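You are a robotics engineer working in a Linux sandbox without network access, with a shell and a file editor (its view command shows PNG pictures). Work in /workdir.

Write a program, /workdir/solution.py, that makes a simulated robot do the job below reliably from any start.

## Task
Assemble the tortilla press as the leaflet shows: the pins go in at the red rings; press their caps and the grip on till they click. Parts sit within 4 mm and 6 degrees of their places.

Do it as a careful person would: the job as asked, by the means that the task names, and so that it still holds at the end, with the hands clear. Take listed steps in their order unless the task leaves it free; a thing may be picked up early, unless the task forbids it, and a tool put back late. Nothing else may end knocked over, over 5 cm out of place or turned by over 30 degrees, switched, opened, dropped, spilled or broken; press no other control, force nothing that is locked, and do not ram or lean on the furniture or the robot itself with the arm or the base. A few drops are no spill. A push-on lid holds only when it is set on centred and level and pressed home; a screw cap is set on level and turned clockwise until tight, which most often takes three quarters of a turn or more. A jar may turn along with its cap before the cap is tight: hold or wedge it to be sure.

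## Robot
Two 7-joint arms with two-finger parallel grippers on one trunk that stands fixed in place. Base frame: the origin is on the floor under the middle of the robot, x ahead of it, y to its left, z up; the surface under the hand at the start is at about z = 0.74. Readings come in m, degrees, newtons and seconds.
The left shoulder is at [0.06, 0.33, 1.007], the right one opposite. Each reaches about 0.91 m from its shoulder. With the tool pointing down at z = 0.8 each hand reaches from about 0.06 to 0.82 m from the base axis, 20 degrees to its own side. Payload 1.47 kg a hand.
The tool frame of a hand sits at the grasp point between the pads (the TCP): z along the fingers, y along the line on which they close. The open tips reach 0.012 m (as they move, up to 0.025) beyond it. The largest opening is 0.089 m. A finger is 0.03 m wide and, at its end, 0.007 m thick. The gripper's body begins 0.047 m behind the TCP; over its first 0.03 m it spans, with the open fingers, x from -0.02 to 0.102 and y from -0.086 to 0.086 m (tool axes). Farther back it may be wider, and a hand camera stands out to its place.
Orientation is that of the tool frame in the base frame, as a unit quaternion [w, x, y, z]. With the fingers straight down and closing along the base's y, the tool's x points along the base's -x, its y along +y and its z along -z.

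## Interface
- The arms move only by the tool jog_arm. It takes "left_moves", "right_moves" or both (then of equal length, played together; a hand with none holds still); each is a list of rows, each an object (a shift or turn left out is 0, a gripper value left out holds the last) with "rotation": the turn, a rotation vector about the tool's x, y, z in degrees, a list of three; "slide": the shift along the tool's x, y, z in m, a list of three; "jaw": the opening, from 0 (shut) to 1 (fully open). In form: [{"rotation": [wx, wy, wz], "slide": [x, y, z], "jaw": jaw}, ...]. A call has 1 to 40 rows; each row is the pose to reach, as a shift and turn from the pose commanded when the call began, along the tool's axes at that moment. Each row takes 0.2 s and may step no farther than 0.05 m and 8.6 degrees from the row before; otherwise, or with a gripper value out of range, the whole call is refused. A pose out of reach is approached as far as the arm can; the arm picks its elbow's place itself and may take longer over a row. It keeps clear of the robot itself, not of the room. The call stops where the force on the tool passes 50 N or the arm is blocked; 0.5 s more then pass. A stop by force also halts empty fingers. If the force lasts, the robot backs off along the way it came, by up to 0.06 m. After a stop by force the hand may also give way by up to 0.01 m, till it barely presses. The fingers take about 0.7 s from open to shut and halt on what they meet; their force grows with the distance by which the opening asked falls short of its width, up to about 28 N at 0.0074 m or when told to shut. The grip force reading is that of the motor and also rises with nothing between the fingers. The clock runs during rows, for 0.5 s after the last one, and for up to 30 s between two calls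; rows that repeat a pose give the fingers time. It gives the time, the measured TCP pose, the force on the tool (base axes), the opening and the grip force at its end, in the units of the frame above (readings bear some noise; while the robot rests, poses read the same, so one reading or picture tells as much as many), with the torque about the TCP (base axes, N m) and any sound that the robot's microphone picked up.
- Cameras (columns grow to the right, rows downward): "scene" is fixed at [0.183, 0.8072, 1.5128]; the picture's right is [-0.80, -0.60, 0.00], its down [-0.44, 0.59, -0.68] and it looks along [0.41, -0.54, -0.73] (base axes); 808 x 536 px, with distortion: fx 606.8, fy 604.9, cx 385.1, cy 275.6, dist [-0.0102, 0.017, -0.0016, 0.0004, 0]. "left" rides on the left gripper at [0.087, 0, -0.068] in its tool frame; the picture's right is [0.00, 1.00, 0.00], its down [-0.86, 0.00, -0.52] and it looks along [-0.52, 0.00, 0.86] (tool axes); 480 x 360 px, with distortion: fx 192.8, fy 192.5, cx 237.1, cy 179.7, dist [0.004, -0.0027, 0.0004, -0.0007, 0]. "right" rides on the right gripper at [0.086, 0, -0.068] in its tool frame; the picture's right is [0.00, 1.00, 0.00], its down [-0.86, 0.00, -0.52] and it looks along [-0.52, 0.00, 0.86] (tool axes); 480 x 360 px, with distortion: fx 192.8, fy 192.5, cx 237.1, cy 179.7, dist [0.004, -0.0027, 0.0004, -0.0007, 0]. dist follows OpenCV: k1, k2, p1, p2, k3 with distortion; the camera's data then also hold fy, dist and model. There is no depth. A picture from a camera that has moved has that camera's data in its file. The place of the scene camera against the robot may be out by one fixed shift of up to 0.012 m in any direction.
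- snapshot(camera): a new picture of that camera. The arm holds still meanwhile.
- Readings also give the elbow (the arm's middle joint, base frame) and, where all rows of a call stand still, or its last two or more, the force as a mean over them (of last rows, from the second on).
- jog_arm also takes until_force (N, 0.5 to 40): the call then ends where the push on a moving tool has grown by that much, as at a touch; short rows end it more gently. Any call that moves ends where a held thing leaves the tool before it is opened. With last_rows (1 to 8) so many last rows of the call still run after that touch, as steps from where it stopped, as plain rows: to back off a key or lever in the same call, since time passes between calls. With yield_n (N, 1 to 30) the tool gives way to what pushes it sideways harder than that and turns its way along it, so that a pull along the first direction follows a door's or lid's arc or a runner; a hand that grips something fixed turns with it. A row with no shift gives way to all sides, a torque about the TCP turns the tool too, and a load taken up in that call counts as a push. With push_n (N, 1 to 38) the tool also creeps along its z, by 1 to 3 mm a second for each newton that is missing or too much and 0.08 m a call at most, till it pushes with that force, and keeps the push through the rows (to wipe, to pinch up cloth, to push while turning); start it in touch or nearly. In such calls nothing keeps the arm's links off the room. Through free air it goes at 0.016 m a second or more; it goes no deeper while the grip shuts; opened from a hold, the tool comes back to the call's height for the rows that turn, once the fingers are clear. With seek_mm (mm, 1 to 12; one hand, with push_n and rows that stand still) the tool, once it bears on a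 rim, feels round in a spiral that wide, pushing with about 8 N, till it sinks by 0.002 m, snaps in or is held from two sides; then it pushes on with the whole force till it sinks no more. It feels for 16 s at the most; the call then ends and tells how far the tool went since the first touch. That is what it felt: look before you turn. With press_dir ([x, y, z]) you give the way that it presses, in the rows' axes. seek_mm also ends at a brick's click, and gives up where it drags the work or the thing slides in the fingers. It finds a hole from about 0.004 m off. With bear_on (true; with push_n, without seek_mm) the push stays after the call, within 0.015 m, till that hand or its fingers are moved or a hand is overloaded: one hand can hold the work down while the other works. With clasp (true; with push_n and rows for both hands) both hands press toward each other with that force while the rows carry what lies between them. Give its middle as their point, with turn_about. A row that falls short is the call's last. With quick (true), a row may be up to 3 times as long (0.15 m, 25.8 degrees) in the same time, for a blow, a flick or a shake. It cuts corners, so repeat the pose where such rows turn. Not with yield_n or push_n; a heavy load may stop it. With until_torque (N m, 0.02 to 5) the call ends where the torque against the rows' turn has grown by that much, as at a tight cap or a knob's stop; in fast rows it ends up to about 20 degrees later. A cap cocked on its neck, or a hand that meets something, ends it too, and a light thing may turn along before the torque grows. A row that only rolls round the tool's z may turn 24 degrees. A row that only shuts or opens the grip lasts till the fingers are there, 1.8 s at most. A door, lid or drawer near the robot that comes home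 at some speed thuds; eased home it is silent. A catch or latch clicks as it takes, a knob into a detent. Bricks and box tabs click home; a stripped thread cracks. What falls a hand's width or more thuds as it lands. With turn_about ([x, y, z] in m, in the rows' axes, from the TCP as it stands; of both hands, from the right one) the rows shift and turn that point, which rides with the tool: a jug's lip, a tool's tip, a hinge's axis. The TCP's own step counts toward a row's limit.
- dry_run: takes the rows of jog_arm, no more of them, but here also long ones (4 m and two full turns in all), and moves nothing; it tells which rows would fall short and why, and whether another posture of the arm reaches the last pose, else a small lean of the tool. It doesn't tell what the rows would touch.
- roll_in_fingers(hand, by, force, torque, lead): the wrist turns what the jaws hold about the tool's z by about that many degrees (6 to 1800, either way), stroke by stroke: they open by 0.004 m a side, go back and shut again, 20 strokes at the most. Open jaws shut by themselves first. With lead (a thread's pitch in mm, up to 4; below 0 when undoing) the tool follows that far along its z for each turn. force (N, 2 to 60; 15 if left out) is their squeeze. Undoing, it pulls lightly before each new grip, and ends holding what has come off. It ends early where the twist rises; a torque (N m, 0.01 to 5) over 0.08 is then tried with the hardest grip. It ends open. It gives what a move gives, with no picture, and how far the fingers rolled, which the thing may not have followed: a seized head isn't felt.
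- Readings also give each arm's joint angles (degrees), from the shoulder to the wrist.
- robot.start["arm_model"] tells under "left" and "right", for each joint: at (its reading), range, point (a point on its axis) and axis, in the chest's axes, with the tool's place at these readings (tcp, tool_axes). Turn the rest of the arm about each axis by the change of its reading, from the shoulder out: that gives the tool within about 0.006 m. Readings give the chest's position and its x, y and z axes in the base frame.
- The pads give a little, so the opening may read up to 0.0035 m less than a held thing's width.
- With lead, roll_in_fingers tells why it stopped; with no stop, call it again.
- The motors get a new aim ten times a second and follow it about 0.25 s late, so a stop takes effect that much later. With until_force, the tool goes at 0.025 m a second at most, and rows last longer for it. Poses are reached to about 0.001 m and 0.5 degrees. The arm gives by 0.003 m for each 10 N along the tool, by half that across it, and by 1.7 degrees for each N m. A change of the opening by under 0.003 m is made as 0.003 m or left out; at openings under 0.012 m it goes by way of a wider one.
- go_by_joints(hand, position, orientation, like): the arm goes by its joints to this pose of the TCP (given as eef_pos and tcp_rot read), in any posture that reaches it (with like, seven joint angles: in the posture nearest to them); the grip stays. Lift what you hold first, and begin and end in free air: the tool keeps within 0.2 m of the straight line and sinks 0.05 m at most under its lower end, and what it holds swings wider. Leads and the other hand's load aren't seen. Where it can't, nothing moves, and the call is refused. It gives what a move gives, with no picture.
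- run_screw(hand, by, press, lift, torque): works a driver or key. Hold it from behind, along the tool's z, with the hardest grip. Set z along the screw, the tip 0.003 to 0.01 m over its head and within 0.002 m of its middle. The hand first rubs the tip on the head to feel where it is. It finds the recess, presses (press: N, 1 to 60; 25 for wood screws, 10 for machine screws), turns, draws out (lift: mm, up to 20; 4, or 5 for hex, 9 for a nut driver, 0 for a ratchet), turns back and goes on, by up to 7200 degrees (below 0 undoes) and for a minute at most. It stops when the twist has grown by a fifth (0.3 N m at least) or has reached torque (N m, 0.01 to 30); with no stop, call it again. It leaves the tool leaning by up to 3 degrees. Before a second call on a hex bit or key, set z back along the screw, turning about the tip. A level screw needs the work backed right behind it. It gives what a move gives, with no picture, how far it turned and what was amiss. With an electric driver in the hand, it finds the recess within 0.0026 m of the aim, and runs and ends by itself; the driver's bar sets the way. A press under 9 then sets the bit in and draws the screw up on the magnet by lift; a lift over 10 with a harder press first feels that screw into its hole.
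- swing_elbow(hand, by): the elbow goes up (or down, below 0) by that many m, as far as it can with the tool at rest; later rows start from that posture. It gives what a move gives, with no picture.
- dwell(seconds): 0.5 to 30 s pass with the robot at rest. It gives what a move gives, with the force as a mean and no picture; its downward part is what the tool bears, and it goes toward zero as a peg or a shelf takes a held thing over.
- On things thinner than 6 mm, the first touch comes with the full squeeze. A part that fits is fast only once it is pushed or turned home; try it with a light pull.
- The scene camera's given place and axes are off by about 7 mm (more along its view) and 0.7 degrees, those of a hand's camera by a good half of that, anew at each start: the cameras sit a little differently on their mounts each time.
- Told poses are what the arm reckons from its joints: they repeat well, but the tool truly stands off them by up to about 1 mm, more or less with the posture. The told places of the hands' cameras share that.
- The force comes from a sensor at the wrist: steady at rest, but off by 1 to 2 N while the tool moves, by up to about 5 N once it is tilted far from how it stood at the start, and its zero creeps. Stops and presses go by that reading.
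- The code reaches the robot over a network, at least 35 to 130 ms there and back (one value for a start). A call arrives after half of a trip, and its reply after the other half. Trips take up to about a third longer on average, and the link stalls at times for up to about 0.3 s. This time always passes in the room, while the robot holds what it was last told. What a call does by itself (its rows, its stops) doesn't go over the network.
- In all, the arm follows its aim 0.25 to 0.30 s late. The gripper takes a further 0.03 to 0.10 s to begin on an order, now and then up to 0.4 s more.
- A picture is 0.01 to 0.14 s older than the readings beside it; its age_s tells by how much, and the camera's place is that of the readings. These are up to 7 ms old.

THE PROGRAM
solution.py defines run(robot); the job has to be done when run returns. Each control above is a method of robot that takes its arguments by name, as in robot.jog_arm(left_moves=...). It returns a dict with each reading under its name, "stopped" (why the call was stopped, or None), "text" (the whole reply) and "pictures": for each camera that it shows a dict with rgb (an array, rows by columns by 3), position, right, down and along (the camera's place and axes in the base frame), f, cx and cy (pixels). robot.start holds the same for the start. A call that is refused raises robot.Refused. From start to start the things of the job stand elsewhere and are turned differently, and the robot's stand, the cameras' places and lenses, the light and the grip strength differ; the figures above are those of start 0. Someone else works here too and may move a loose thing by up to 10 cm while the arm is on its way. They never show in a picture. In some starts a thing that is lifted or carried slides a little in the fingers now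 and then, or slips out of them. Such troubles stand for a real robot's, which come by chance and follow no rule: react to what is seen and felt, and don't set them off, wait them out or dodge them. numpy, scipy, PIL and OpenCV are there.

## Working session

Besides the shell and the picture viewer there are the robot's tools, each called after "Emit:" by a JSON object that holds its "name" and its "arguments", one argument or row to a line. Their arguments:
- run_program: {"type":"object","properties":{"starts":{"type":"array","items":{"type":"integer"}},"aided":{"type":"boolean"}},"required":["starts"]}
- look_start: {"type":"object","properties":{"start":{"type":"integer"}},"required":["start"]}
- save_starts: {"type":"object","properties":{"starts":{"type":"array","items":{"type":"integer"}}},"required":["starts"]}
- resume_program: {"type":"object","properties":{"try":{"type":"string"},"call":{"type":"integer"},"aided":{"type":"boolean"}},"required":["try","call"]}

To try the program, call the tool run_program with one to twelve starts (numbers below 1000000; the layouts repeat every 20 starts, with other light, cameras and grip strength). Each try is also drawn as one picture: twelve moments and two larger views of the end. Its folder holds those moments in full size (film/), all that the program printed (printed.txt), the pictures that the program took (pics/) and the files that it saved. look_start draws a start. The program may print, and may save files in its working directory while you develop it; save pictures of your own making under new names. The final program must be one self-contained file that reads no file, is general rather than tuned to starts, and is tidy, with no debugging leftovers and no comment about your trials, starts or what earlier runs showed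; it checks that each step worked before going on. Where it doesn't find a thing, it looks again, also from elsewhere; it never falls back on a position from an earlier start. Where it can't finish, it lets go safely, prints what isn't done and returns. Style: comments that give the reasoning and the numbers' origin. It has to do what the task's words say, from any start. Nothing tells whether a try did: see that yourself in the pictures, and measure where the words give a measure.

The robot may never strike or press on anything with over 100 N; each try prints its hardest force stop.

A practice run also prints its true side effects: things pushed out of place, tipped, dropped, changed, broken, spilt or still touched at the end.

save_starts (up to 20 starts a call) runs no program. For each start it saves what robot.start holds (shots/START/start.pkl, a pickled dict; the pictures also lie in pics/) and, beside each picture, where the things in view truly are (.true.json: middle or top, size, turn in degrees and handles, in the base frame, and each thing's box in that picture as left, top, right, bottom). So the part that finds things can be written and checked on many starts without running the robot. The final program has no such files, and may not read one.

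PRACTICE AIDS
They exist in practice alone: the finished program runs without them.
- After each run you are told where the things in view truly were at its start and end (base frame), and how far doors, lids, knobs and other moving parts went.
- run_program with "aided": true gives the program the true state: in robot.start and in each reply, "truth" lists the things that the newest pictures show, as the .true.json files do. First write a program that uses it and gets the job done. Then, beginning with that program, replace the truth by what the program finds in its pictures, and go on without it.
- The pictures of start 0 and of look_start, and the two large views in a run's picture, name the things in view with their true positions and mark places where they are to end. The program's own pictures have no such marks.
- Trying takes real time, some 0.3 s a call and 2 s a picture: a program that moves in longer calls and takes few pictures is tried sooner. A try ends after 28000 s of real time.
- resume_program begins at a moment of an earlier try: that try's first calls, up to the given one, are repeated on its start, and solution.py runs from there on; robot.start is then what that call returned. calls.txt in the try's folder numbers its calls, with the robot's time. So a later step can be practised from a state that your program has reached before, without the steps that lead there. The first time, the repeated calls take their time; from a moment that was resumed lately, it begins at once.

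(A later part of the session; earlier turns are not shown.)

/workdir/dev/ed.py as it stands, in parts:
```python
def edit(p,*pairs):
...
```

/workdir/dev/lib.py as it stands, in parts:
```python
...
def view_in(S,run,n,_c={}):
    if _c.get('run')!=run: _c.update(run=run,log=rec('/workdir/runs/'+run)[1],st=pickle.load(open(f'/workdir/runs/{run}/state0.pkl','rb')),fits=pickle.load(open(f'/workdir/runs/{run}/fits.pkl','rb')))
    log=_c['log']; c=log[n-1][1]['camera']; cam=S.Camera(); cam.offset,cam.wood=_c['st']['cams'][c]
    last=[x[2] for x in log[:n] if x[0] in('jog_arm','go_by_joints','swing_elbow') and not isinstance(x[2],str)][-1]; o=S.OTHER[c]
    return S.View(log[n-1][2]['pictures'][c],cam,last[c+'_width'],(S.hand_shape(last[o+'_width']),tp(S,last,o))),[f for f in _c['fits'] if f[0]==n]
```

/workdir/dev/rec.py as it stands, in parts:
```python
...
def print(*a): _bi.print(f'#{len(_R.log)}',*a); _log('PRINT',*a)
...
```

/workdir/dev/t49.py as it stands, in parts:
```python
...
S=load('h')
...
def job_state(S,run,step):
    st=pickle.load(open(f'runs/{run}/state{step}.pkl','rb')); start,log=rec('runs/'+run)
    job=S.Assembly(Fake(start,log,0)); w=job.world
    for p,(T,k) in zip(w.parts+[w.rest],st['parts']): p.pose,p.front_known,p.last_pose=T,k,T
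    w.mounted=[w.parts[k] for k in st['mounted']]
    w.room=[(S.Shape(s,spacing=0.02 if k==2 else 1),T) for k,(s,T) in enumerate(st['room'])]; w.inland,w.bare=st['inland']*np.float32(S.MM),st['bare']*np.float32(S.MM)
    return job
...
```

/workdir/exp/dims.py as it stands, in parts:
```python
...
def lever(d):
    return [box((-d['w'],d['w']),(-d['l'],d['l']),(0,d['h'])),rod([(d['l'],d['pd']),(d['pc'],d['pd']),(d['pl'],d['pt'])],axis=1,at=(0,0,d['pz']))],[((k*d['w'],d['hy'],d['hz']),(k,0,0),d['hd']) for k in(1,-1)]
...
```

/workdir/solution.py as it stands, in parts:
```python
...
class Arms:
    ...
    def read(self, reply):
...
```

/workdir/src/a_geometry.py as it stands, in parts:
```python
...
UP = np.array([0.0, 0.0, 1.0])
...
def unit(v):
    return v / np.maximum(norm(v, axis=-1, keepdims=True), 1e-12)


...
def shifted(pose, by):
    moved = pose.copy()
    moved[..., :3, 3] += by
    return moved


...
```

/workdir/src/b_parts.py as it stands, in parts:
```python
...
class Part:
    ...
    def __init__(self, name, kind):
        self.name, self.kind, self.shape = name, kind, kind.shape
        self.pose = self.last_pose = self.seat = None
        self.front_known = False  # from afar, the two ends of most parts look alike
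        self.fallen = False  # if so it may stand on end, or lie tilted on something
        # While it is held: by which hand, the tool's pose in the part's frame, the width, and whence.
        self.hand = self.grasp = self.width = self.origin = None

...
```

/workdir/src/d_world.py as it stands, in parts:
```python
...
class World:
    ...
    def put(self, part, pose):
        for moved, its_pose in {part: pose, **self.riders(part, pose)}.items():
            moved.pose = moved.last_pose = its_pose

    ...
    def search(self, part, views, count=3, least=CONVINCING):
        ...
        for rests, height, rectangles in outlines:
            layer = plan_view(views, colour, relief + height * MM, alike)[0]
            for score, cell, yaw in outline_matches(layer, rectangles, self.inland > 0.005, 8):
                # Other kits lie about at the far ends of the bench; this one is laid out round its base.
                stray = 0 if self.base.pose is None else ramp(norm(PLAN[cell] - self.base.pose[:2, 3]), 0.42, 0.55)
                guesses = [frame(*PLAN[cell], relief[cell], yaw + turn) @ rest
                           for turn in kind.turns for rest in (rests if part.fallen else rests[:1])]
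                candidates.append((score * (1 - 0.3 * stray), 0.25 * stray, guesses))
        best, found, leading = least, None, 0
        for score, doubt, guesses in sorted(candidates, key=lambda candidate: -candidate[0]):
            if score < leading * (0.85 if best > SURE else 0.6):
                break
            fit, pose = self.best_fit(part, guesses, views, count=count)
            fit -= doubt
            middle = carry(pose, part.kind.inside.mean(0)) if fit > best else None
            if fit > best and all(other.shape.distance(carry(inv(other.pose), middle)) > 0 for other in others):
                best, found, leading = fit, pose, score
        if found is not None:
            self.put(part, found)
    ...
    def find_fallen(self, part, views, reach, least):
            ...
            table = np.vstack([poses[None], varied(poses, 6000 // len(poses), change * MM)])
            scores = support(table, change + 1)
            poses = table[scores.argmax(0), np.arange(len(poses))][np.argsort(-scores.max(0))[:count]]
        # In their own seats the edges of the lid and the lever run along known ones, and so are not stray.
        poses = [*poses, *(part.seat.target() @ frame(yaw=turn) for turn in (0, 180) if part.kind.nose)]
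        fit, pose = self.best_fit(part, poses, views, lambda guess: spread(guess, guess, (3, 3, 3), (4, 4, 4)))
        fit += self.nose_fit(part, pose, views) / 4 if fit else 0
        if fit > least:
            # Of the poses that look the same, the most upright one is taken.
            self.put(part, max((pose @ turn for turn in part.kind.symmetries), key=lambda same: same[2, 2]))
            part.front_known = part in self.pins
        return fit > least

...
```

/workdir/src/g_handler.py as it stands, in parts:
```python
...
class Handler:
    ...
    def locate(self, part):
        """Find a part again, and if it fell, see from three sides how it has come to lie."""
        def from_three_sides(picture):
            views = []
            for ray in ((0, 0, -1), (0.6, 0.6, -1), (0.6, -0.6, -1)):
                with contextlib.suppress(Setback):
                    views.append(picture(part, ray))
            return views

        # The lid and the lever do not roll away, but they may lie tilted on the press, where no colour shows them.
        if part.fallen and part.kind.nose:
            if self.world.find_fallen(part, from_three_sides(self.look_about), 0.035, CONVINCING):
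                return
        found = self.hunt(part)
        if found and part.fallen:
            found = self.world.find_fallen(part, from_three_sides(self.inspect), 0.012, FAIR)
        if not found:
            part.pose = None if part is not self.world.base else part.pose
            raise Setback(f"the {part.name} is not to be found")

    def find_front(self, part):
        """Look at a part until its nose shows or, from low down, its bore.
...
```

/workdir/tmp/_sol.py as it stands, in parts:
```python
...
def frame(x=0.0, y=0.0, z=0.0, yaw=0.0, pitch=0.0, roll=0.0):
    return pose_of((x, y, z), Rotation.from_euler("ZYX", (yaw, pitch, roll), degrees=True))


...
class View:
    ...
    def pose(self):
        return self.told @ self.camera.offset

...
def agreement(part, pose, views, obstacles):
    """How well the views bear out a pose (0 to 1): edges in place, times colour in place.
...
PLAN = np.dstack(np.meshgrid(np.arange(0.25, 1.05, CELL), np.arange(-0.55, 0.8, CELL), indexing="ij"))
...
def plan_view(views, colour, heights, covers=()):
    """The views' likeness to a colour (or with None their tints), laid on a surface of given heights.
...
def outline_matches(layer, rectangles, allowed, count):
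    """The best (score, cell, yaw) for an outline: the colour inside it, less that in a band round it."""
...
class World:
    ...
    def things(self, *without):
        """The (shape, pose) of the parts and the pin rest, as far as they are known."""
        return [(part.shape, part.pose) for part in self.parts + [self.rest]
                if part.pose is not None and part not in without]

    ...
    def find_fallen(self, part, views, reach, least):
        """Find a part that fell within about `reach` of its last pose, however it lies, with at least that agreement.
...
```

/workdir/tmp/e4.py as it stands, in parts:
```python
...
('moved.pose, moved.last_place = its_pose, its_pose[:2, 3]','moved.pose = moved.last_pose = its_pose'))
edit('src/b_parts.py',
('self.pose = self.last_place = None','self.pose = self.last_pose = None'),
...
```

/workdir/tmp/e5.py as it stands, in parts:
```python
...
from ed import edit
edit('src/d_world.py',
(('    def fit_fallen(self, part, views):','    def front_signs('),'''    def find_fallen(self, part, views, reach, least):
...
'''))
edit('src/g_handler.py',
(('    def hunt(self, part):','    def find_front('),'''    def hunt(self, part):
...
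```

View /workdir/runs/032_start2007/film.png

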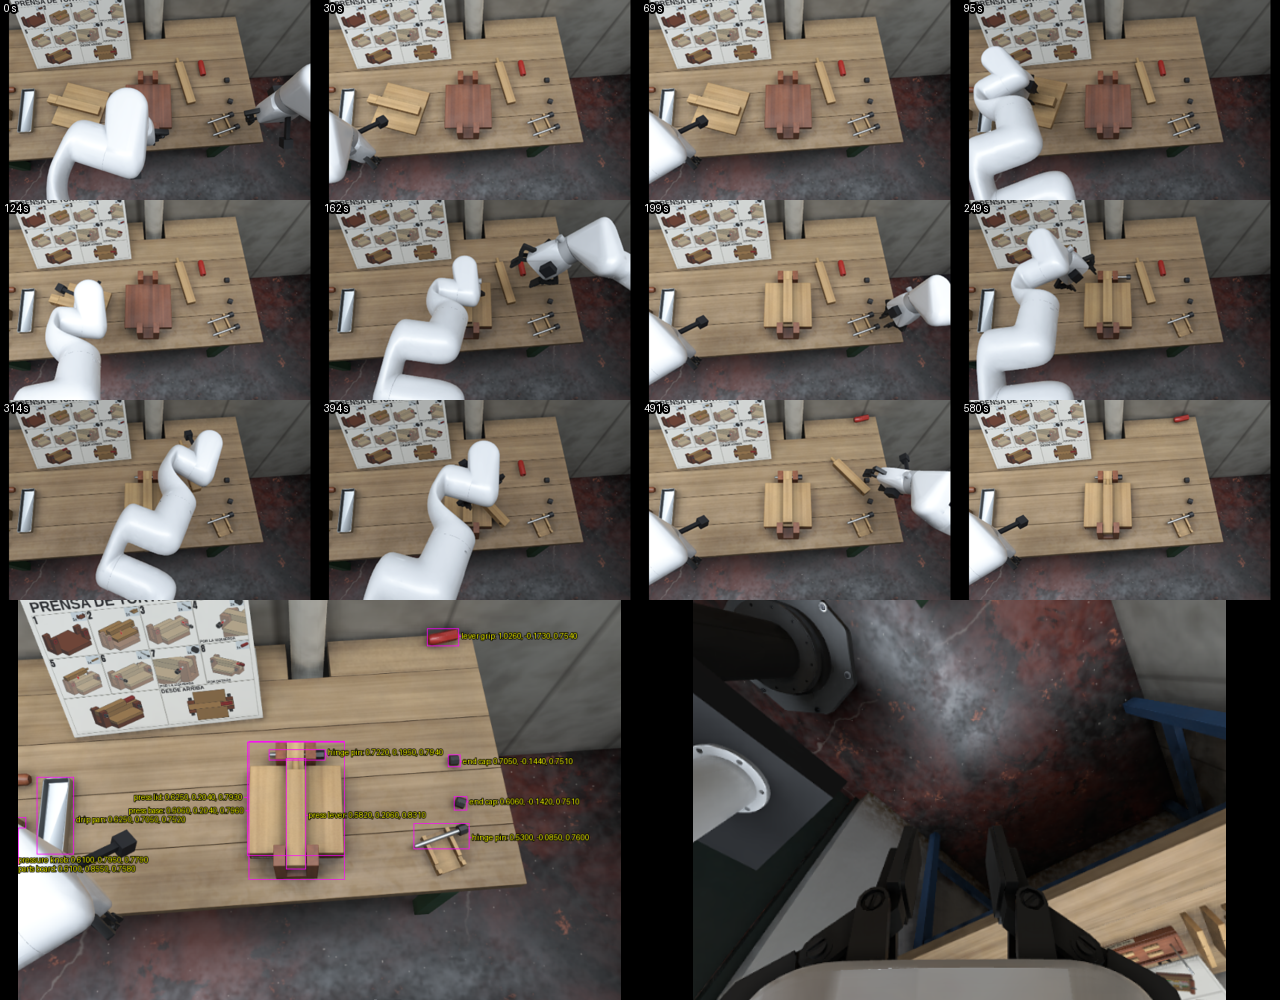

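```bash
cd /workdir; python dev/show.py runs/032_start2008 1.3 3 48 51 55 58 61 67; grep -n "PRINT DROP" -B8 -A22 runs/032_start2008/log.txt | cut -c1-200
```

```text
32-  # 34 t76 jog   L [537.8, 418.3, 887.7] 92/0 w44.7 F[-0.17, 0.0, 0.17] el[0.15, 0.35, 1.29] 
33-  # 35 t79 jog 10.0  L [537.2, 418.0, 830.3] 91/0 w44.7 F[-0.07, 0.0, 0.14] 
34-  # 36 snap left
35-      fit lid 0.72 [-0.3, -0.4, 0.3] [0.0, -0.1, 0.1]
36-  # 37 t82 jog 10.0  L [537.6, 419.0, 786.2] 92/0 w44.7 F[-0.46, -0.08, 0.18] 
37-  # 38 t84 jog   L [537.8, 419.1, 786.4] 92/0 w36.0 F[-0.56, -0.06, 0.38] el[0.2, 0.36, 1.27] 
38-  # 39 t90 jog 10.0  L [537.4, 419.3, 921.4] 92/0 w36.0 F[-0.2, -0.05, -4.57] 
39-  # 41 t93 jog   L [528.1, 265.1, 922.7] 83/0 w36.0 F[-0.16, -0.03, -4.49] el[0.13, 0.32, 1.3] 
40:PRINT DROP lid carry 0.52 [529.0, 273.0, 876.0]
41-  # 42 t94 jog   L [528.2, 264.8, 922.6] 83/0 w55.7 F[-0.31, 0.14, -0.83] el[0.13, 0.32, 1.3] 
42-  # 43 t95 jog   L [528.4, 264.8, 923.2] 83/0 w36.0 F[0.38, 0.39, 0.29] el[0.13, 0.32, 1.3] 
43-  # 45 t97 jog   L [519.4, 122.8, 922.8] 92/0 w0.0 F[-0.3, -0.3, -0.1] el[0.15, 0.3, 1.29] stopped in row 7 (left hand): the held thing left the tool; the commanded pose is now the measured one
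44-PRINT lid: the lid slipped out of the fingers
45- LOCATE lid
46-  # 47 t100 jog   L [519.2, 164.6, 986.9] 90/0 w88.7 F[-0.48, 0.0, 0.21] el[0.12, 0.31, 1.3] 
47-  # 48 snap left
48-  # 50 t102 jog   L [438.4, 85.8, 934.9] 60/20 w88.7 F[-0.36, -0.14, -0.06] el[0.04, 0.31, 1.3] 
49-  # 51 snap left
50-  # 53 t110 jog   L [460.7, 169.9, 942.8] -121/20 w88.7 F[-0.27, 0.13, 0.15] el[-0.0, 0.27, 1.29] 
51-  # 54 t112 jog   L [463.2, 184.2, 942.9] -90/20 w88.7 F[-0.13, -0.26, 0.42] el[-0.01, 0.25, 1.29] 
52-  # 55 snap left
53-      fit lid 0.06 [-0.3, 0.3, 3.0] [-4.2, 1.9, -0.0]
54-  FALLEN False 0.035  
55-  # 57 t122 jog   L [502.3, 102.3, 987.1] -120/0 w88.7 F[-0.32, -0.17, 0.24] el[0.14, 0.32, 1.29] 
56-  # 58 snap left
57-      fit lid 0.10 [-8.5, 3.6, -0.0] [0.0, 0.0, -91.6]
58-      fit lid 0.14 [3.7, -0.3, 0.0] [0.0, 0.0, 2.0]
59-      fit lid 0.10 [8.1, 3.6, -0.0] [0.0, 0.0, -0.5]
60-      fit lid 0.07 [-7.2, 1.9, -0.0] [-0.0, -0.0, 176.0]
61-      fit lid 0.07 [-3.9, 6.6, -0.0] [-0.0, -0.0, 84.1]
62-      fit lid 0.06 [-7.4, 1.2, 0.0] [-0.0, 0.0, 176.9]
```

View /workdir/tmp/a.png

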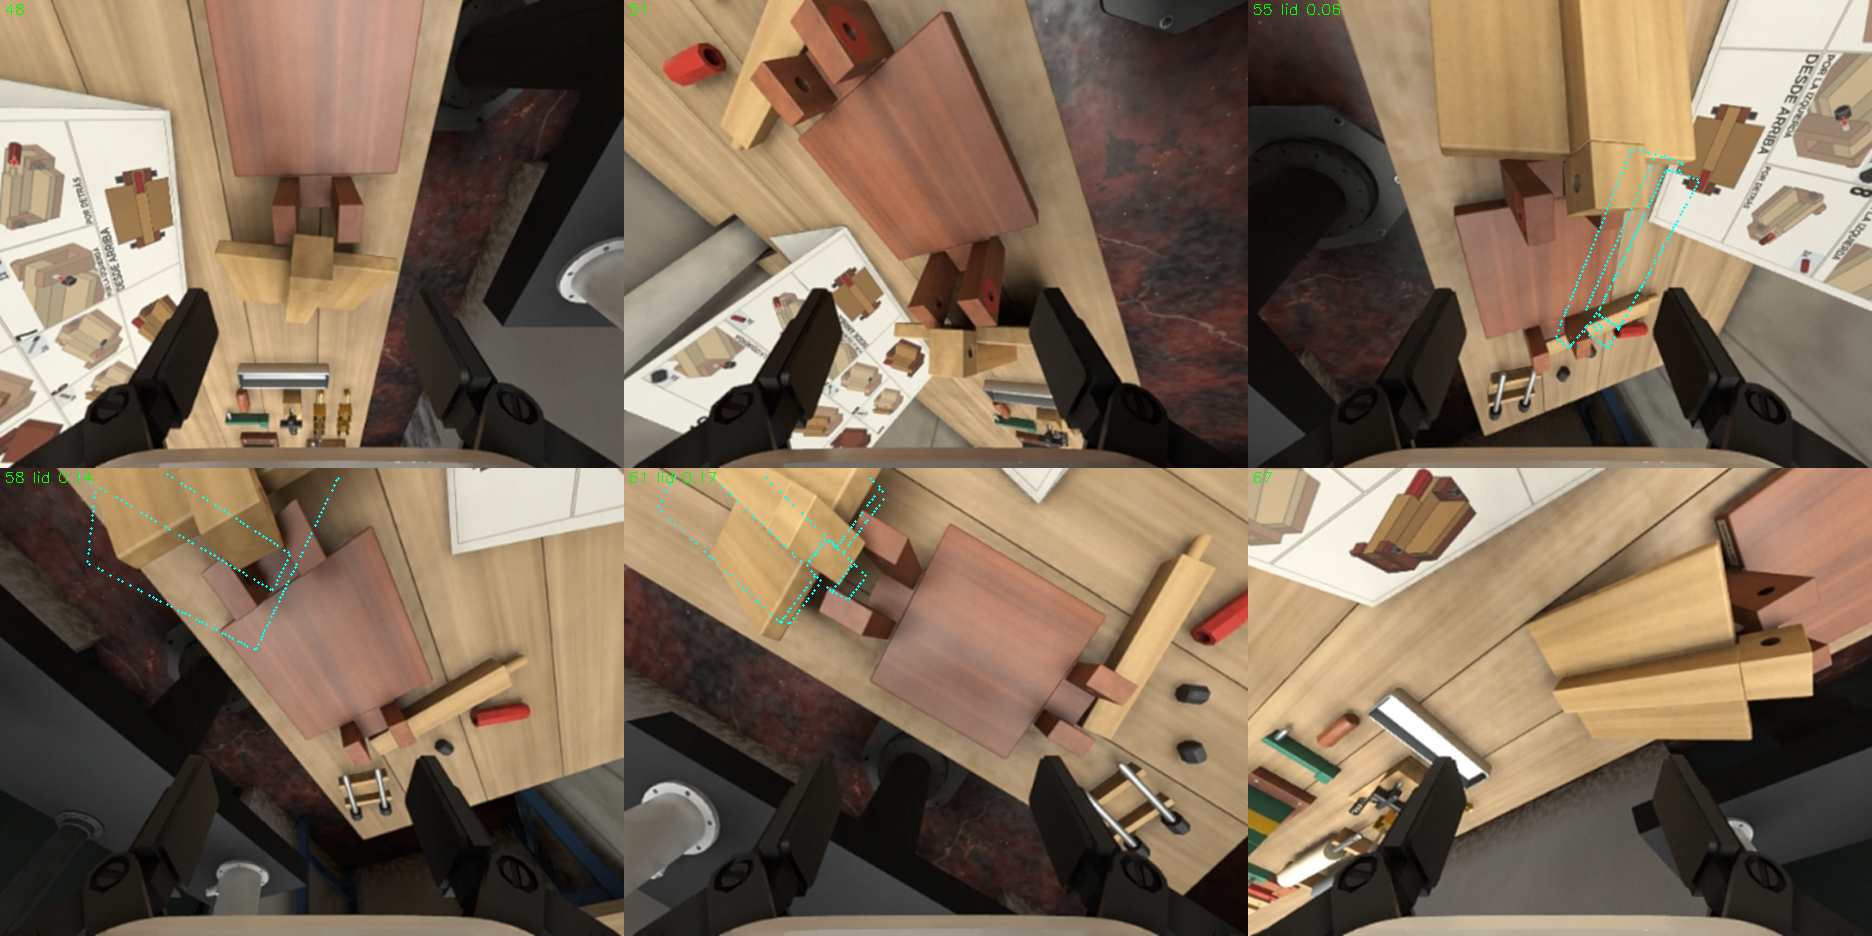

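```bash
cd /workdir; grep -n "snap\|PRINT\|STOCK" runs/032_start2008/log.txt | sed 's/^[0-9]*://' | tr -s ' \n' ' ' | cut -c1-900; echo; cat > dev/t54.py <<'E'
import sys; sys.path.insert(0,'dev')
from t49 import *
run='032_start2008'; job=job_state(S,run,0); w=job.world
V=lambda *n:[view_in(S,run,k)[0] for k in n]
lid=w.lid; lid.pose=None; lid.fallen=True
last=S.frame(.520,.131,.876,-178)
def show(tag,views,reach,start):
    lid.pose=None; lid.last_pose=start; t=time.time(); ok=w.find_fallen(lid,views,reach,0.0)
    print(tag,reach,(lid.pose[:3,3]*1000).round(),S.Rotation.from_matrix(lid.pose[:3,:3]).as_euler('ZYX',degrees=True).round(),round(S.agreement(lid,lid.pose,views,w.things(lid)),2),round(time.time()-t,1)); lid.pose=None
for r in (0.035,0.07,0.1): show('local',V(48,51,55),r,last)
views=V(58,61,64,67,70,76,79,82)
relief=w.relief(lid); rests,height,rect=lid.kind.outlines[0]
alike=[(w.lever.shape,w.lever.pose)]
layer=S.plan_view(views,'tan',relief+height*S.MM,alike)[0]
c=list(S.outline_matches(layer,rect,w.inland>0.005,8))
for score,cell,yaw in c: print(round(score,2),S.PLAN[cell].round(3),yaw)
for r in (0.035,0.07): show('sweep',V(64,67,70),r,S.frame(*S.PLAN[c[0][1]],0.74,c[0][2])); show('sweep lastyaw',V(64,67,70),r,S.frame(*S.PLAN[c[0][1]],0.74,-178))
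for r in (0.07,0.1): show('sweep from last',V(64,67,70),r,last)
E
python dev/t54.py
```

```text
 # 6 snap left # 9 snap left # 12 snap left # 19 snap right # 22 snap right # 25 snap right STOCK # 32 snap left # 36 snap left PRINT DROP lid carry 0.52 [529.0, 273.0, 876.0] PRINT lid: the lid slipped out of the fingers # 48 snap left # 51 snap left # 55 snap left # 58 snap left # 61 snap left # 64 snap left # 67 snap left # 70 snap left # 76 snap right # 79 snap right # 82 snap right PRINT lid: the lid is not to be found # 88 snap left # 91 snap left # 94 snap left # 101 snap right # 104 snap right # 107 snap right STOCK # 114 snap left # 117 snap left # 121 snap left # 124 snap left # 127 snap left # 130 snap left # 133 snap left # 136 snap left # 143 snap right # 146 snap right # 149 snap right PRINT lid: the lid is not to be found # 152 snap right # 159 snap left # 163 snap left # 166 snap left # 169 snap left # 172 snap left # 175 snap left # 178 snap left # 184 snap right # 187 s

local 0.035 [582.  91. 819.] [-151.  -35.  -26.] 0.08 6.0
local 0.07 [612. 254. 811.] [177. -44.  -4.] 0.08 6.3
local 0.1 [527. 274. 807.] [173.   0.  31.] 0.23 5.9
0.55 [0.533 0.297] 352.0
0.52 [0.52 0.33] 236.0
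0.45 [0.498 0.302] 324.0
0.45 [0.555 0.325] 200.0
0.43 [0.565 0.285] 332.0
0.37 [0.473 0.327] 340.0
0.36 [0.543 0.357] 224.0
0.34 [0.588 0.312] 180.0
sweep 0.035 [530. 304. 789.] [ -7.   0. -31.] 0.54 6.0
sweep lastyaw 0.035 [530. 304. 788.] [173.  -0.  31.] 0.66 6.0
sweep 0.07 [524. 261. 814.] [ -7.   0. -31.] 0.27 6.2
sweep lastyaw 0.07 [530. 304. 788.] [173.  -0.  31.] 0.66 6.2
sweep from last 0.07 [532. 311. 802.] [163. -16.  16.] 0.13 5.8
sweep from last 0.1 [530. 303. 790.] [173.   0.  31.] 0.5 5.1
```

```bash
cd /workdir; cat > tmp/e1.py <<'E'
import sys; sys.path.insert(0,'dev')
from ed import edit
edit('src/b_parts.py',
('''        self.pose = self.last_pose = self.seat = None
''','''        self.pose = self.last_pose = self.seat = None
        self.glimpse = None  # the place that best matched its outline in the last search
'''))
edit('src/d_world.py',
('''        best, found, leading = least, None, 0
        for score, doubt, guesses in sorted(candidates, key=lambda candidate: -candidate[0]):
''','''        candidates.sort(key=lambda candidate: -candidate[0])
        part.glimpse = candidates[0][2][0][:3, 3] if candidates else None
        best, found, leading = least, None, 0
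        for score, doubt, guesses in candidates:
'''),
('''            # Of the poses that look the same, the most upright one is taken.
            self.put(part, max((pose @ turn for turn in part.kind.symmetries), key=lambda same: same[2, 2]))
''','''            # Of the poses that look the same, take the most upright; on its side, the top faces the way it rolled.
            top = UP + 0.3 * unit((pose @ middle - part.last_pose @ middle)[:3, 3] * (1, 1, 0))
            self.put(part, max((pose @ turn for turn in part.kind.symmetries), key=lambda same: same[:3, 2] @ top))
'''))
edit('src/g_handler.py',
('''        if not found:
            part.pose = None if part is not self.world.base else part.pose
''','''        if not found:
            if part.fallen and part.kind.nose and part.glimpse is not None:  # next time, look for it tilted there
                part.last_pose = shifted(part.last_pose, part.glimpse - part.last_pose[:3, 3])
            part.pose = None if part is not self.world.base else part.pose
'''))
E
python tmp/e1.py; awk 'length>120' src/*.py; grep -n "^def unit" -A4 src/a_geometry.py; grep -n "^def shifted" -A6 src/a_geometry.py
python dev/resume.py 032_start2008 0 "w.lid.pose=None; w.lid.last_pose=frame(.520,.131,.876,-178); w.lid.fallen=True; job.seats[0].tries=1"; dev/build.sh dev tmp/resume_exp.py
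```

```text
37:def unit(v):
38-    return v / np.maximum(norm(v, axis=-1, keepdims=True), 1e-12)
39-
40-
41-def ramp(value, zero, one):
76:def shifted(pose, by):
77-    moved = pose.copy()
78-    moved[..., :3, 3] += by
79-    return moved
80-
81-
82-def apart(a, b):
call 25
2505 solution.py
```

Emit:
{"name": "resume_program", "arguments": {
  "try": "032_start2008",
  "call": 45
}}

```text
start 2008: the program ran to its end; ended at 951 s after 395 calls; force stops 0; side effects: none; picture: runs/033_start2008/film.png
truly, at the start (base frame, m): press base middle [0.519, 0.132, 0.796], turned -178.0 degrees; press lid middle [0.538, 0.407, 0.763], turned -179.0 degrees; press lever middle [0.612, -0.051, 0.754], turned -94.0 degrees; hinge pin middle [0.422, -0.184, 0.76], turned -104.0 degrees; hinge pin middle [0.474, -0.197, 0.76], turned -104.0 degrees; lever grip middle [0.682, -0.136, 0.752], turned -107.0 degrees; end cap middle [0.596, -0.159, 0.751], turned 34.0 degrees; end cap middle [0.544, -0.206, 0.751], turned -21.0 degrees; pin rest middle [0.449, -0.185, 0.75], turned -104.0 degrees
truly, at the end (base frame, m): press base middle [0.516, 0.068, 0.796], turned 180.0 degrees; press lid middle [0.516, 0.047, 0.793], turned 180.0 degrees; press lever middle [0.516, 0.09, 0.831], turned 180.0 degrees; hinge pin middle [0.514, -0.048, 0.794], turned 90.0 degrees; hinge pin middle [0.515, 0.184, 0.83], turned 179.0 degrees; lever grip middle [0.516, -0.029, 0.831], turned 180.0 degrees; end cap middle [0.57, 0.184, 0.83], turned -91.0 degrees; end cap middle [0.568, -0.049, 0.794], turned 90.0 degrees; brass wing nut middle [0.435, 0.685, 0.75], turned -90.0 degrees; drip pan middle [0.575, 0.605, 0.752], turned 0.0 degrees; lower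 bearing middle [0.435, 0.76, 0.753], turned -90.0 degrees; lower bearing middle [0.435, 0.83, 0.753], turned -90.0 degrees; crank handle middle [0.675, 0.701, 0.752], turned 148.0 degrees; pin rest middle [0.449, -0.185, 0.75], turned -104.0 degrees
#40 lid: the lid is not to be found
#212 lever: the lever is not where it was
#391 RESULT True
#395 calls 395 real 992 cpu 49
```

```bash
cd /workdir && cat dev/build.sh && cp -r src bak/src_ctx12 && dev/build.sh final && wc solution.py && python -c "import ast;ast.parse(open('solution.py').read())" && sed -n 1,120p solution.py
```

```text
#!/bin/bash
# build.sh final | dev [experiment]
cd /workdir
if [ "$1" = final ]; then cat src/*.py | grep -v '# DEV$' > solution.py
else cat src/*.py > solution.py; grep -q '^def run' solution.py || echo 'def run(robot): pass' >> solution.py; cat dev/rec.py $2 >> solution.py; fi
python -m py_compile solution.py && wc -l solution.py
2418 solution.py
  2418  16281 128982 solution.py
"""Assemble a tortilla press with two arms.

The leaflet's order is: lid on the base, pin through the short posts, its cap, lever between the
tall posts, pin through them, its cap, grip on the lever's peg. Pins enter at the red rings.

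Every part has a model made of convex solids. It is found by its colour and outline, then measured
by fitting the model's edges to the pictures of the hand cameras. Grasps are not fixed: they are
chosen from many, by reach and clearance, both where the part lies and where it is to go. Each step
ends with a look at its result, and is repeated from the state that this look shows if it failed.

Poses are 4 x 4 matrices in metres, angles are degrees, and model dimensions are millimetres.
"""
import contextlib
import copy
import itertools
from functools import cached_property, lru_cache

import cv2
import numpy as np
from numpy.linalg import inv, norm
from scipy.spatial import ConvexHull
from scipy.spatial.transform import Rotation

MM = 1e-3
BENCH = 0.74  # height of the work surface, from the task
UP = np.array([0.0, 0.0, 1.0])
SIDE = {"left": 1, "right": -1}
OTHER = {"left": "right", "right": "left"}


class Setback(Exception):
    """An action did not go as planned; the step can be tried again after a new look."""


# ---------------------------------------------------------------------------------------- geometry

def unit(v):
    return v / np.maximum(norm(v, axis=-1, keepdims=True), 1e-12)


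def ramp(value, zero, one):
    """0 at `zero`, 1 at `one`, linear between them and constant outside."""
    return np.clip((value - zero) / (one - zero), 0, 1)


def wrap(angle):
    return (angle + 180) % 360 - 180


def pose_of(place, rotation):
    pose = np.tile(np.eye(4), (*np.shape(place)[:-1], 1, 1))
    pose[..., :3, :3], pose[..., :3, 3] = rotation.as_matrix(), place
    return pose


def frame(x=0.0, y=0.0, z=0.0, yaw=0.0, pitch=0.0, roll=0.0):
    return pose_of((x, y, z), Rotation.from_euler("ZYX", (yaw, pitch, roll), degrees=True))


def twist(step):
    """The pose for a shift and a rotation vector (in radians), as six numbers."""
    return pose_of(step[..., :3], Rotation.from_rotvec(step[..., 3:]))


def untwist(pose):
    return np.r_[pose[:3, 3], Rotation.from_matrix(pose[:3, :3]).as_rotvec()]


def carry(pose, points):
    """Points as seen from outside one pose, or outside each of a stack of poses."""
    if pose.ndim == 2:
        return points @ pose[:3, :3].T + pose[:3, 3]
    return points @ np.swapaxes(pose[..., :3, :3], -1, -2) + pose[..., None, :3, 3]


def shifted(pose, by):
    moved = pose.copy()
    moved[..., :3, 3] += by
    return moved


def apart(a, b):
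    """Distance and angle between two poses."""
    step = untwist(inv(a) @ b)
    return norm(step[:3]), np.degrees(norm(step[3:]))


def between(a, b, share):
    return a @ twist(share * untwist(inv(a) @ b))


def heading(vector):
    return np.degrees(np.arctan2(vector[..., 1], vector[..., 0]))


def box(xs, ys, zs):
    return np.array(list(itertools.product(xs, ys, zs)), float) * MM


def rod(stations, sides, axis=0, at=(0, 0, 0)):
    """A prism or cone along one axis, from (place on the axis, width across flats) pairs."""
    angles = (np.arange(sides) + 0.5) * 2 * np.pi / sides
    ring = np.c_[np.cos(angles), np.sin(angles)] / 2 / np.cos(np.pi / sides)
    corners = np.vstack([np.c_[np.full(sides, place), ring * width] for place, width in stations])
    return (np.roll(corners, axis, axis=1) + at) * MM


class Shape:
    """A union of convex solids, with points along its edges for edge fitting and clearance tests.

    `circles` are holes and painted rings on upright faces: (centre, outward normal, diameter).
    """

    def __init__(self, solids, circles=(), spacing=4 * MM):
        self.solids = solids
        self.corners = np.vstack(solids)
        self.low, self.high = self.corners.min(0), self.corners.max(0)
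        hulls = [ConvexHull(solid) for solid in solids]
        planes = [np.unique(hull.equations.round(6), axis=0) for hull in hulls]
        self.planes = np.vstack(planes)
```

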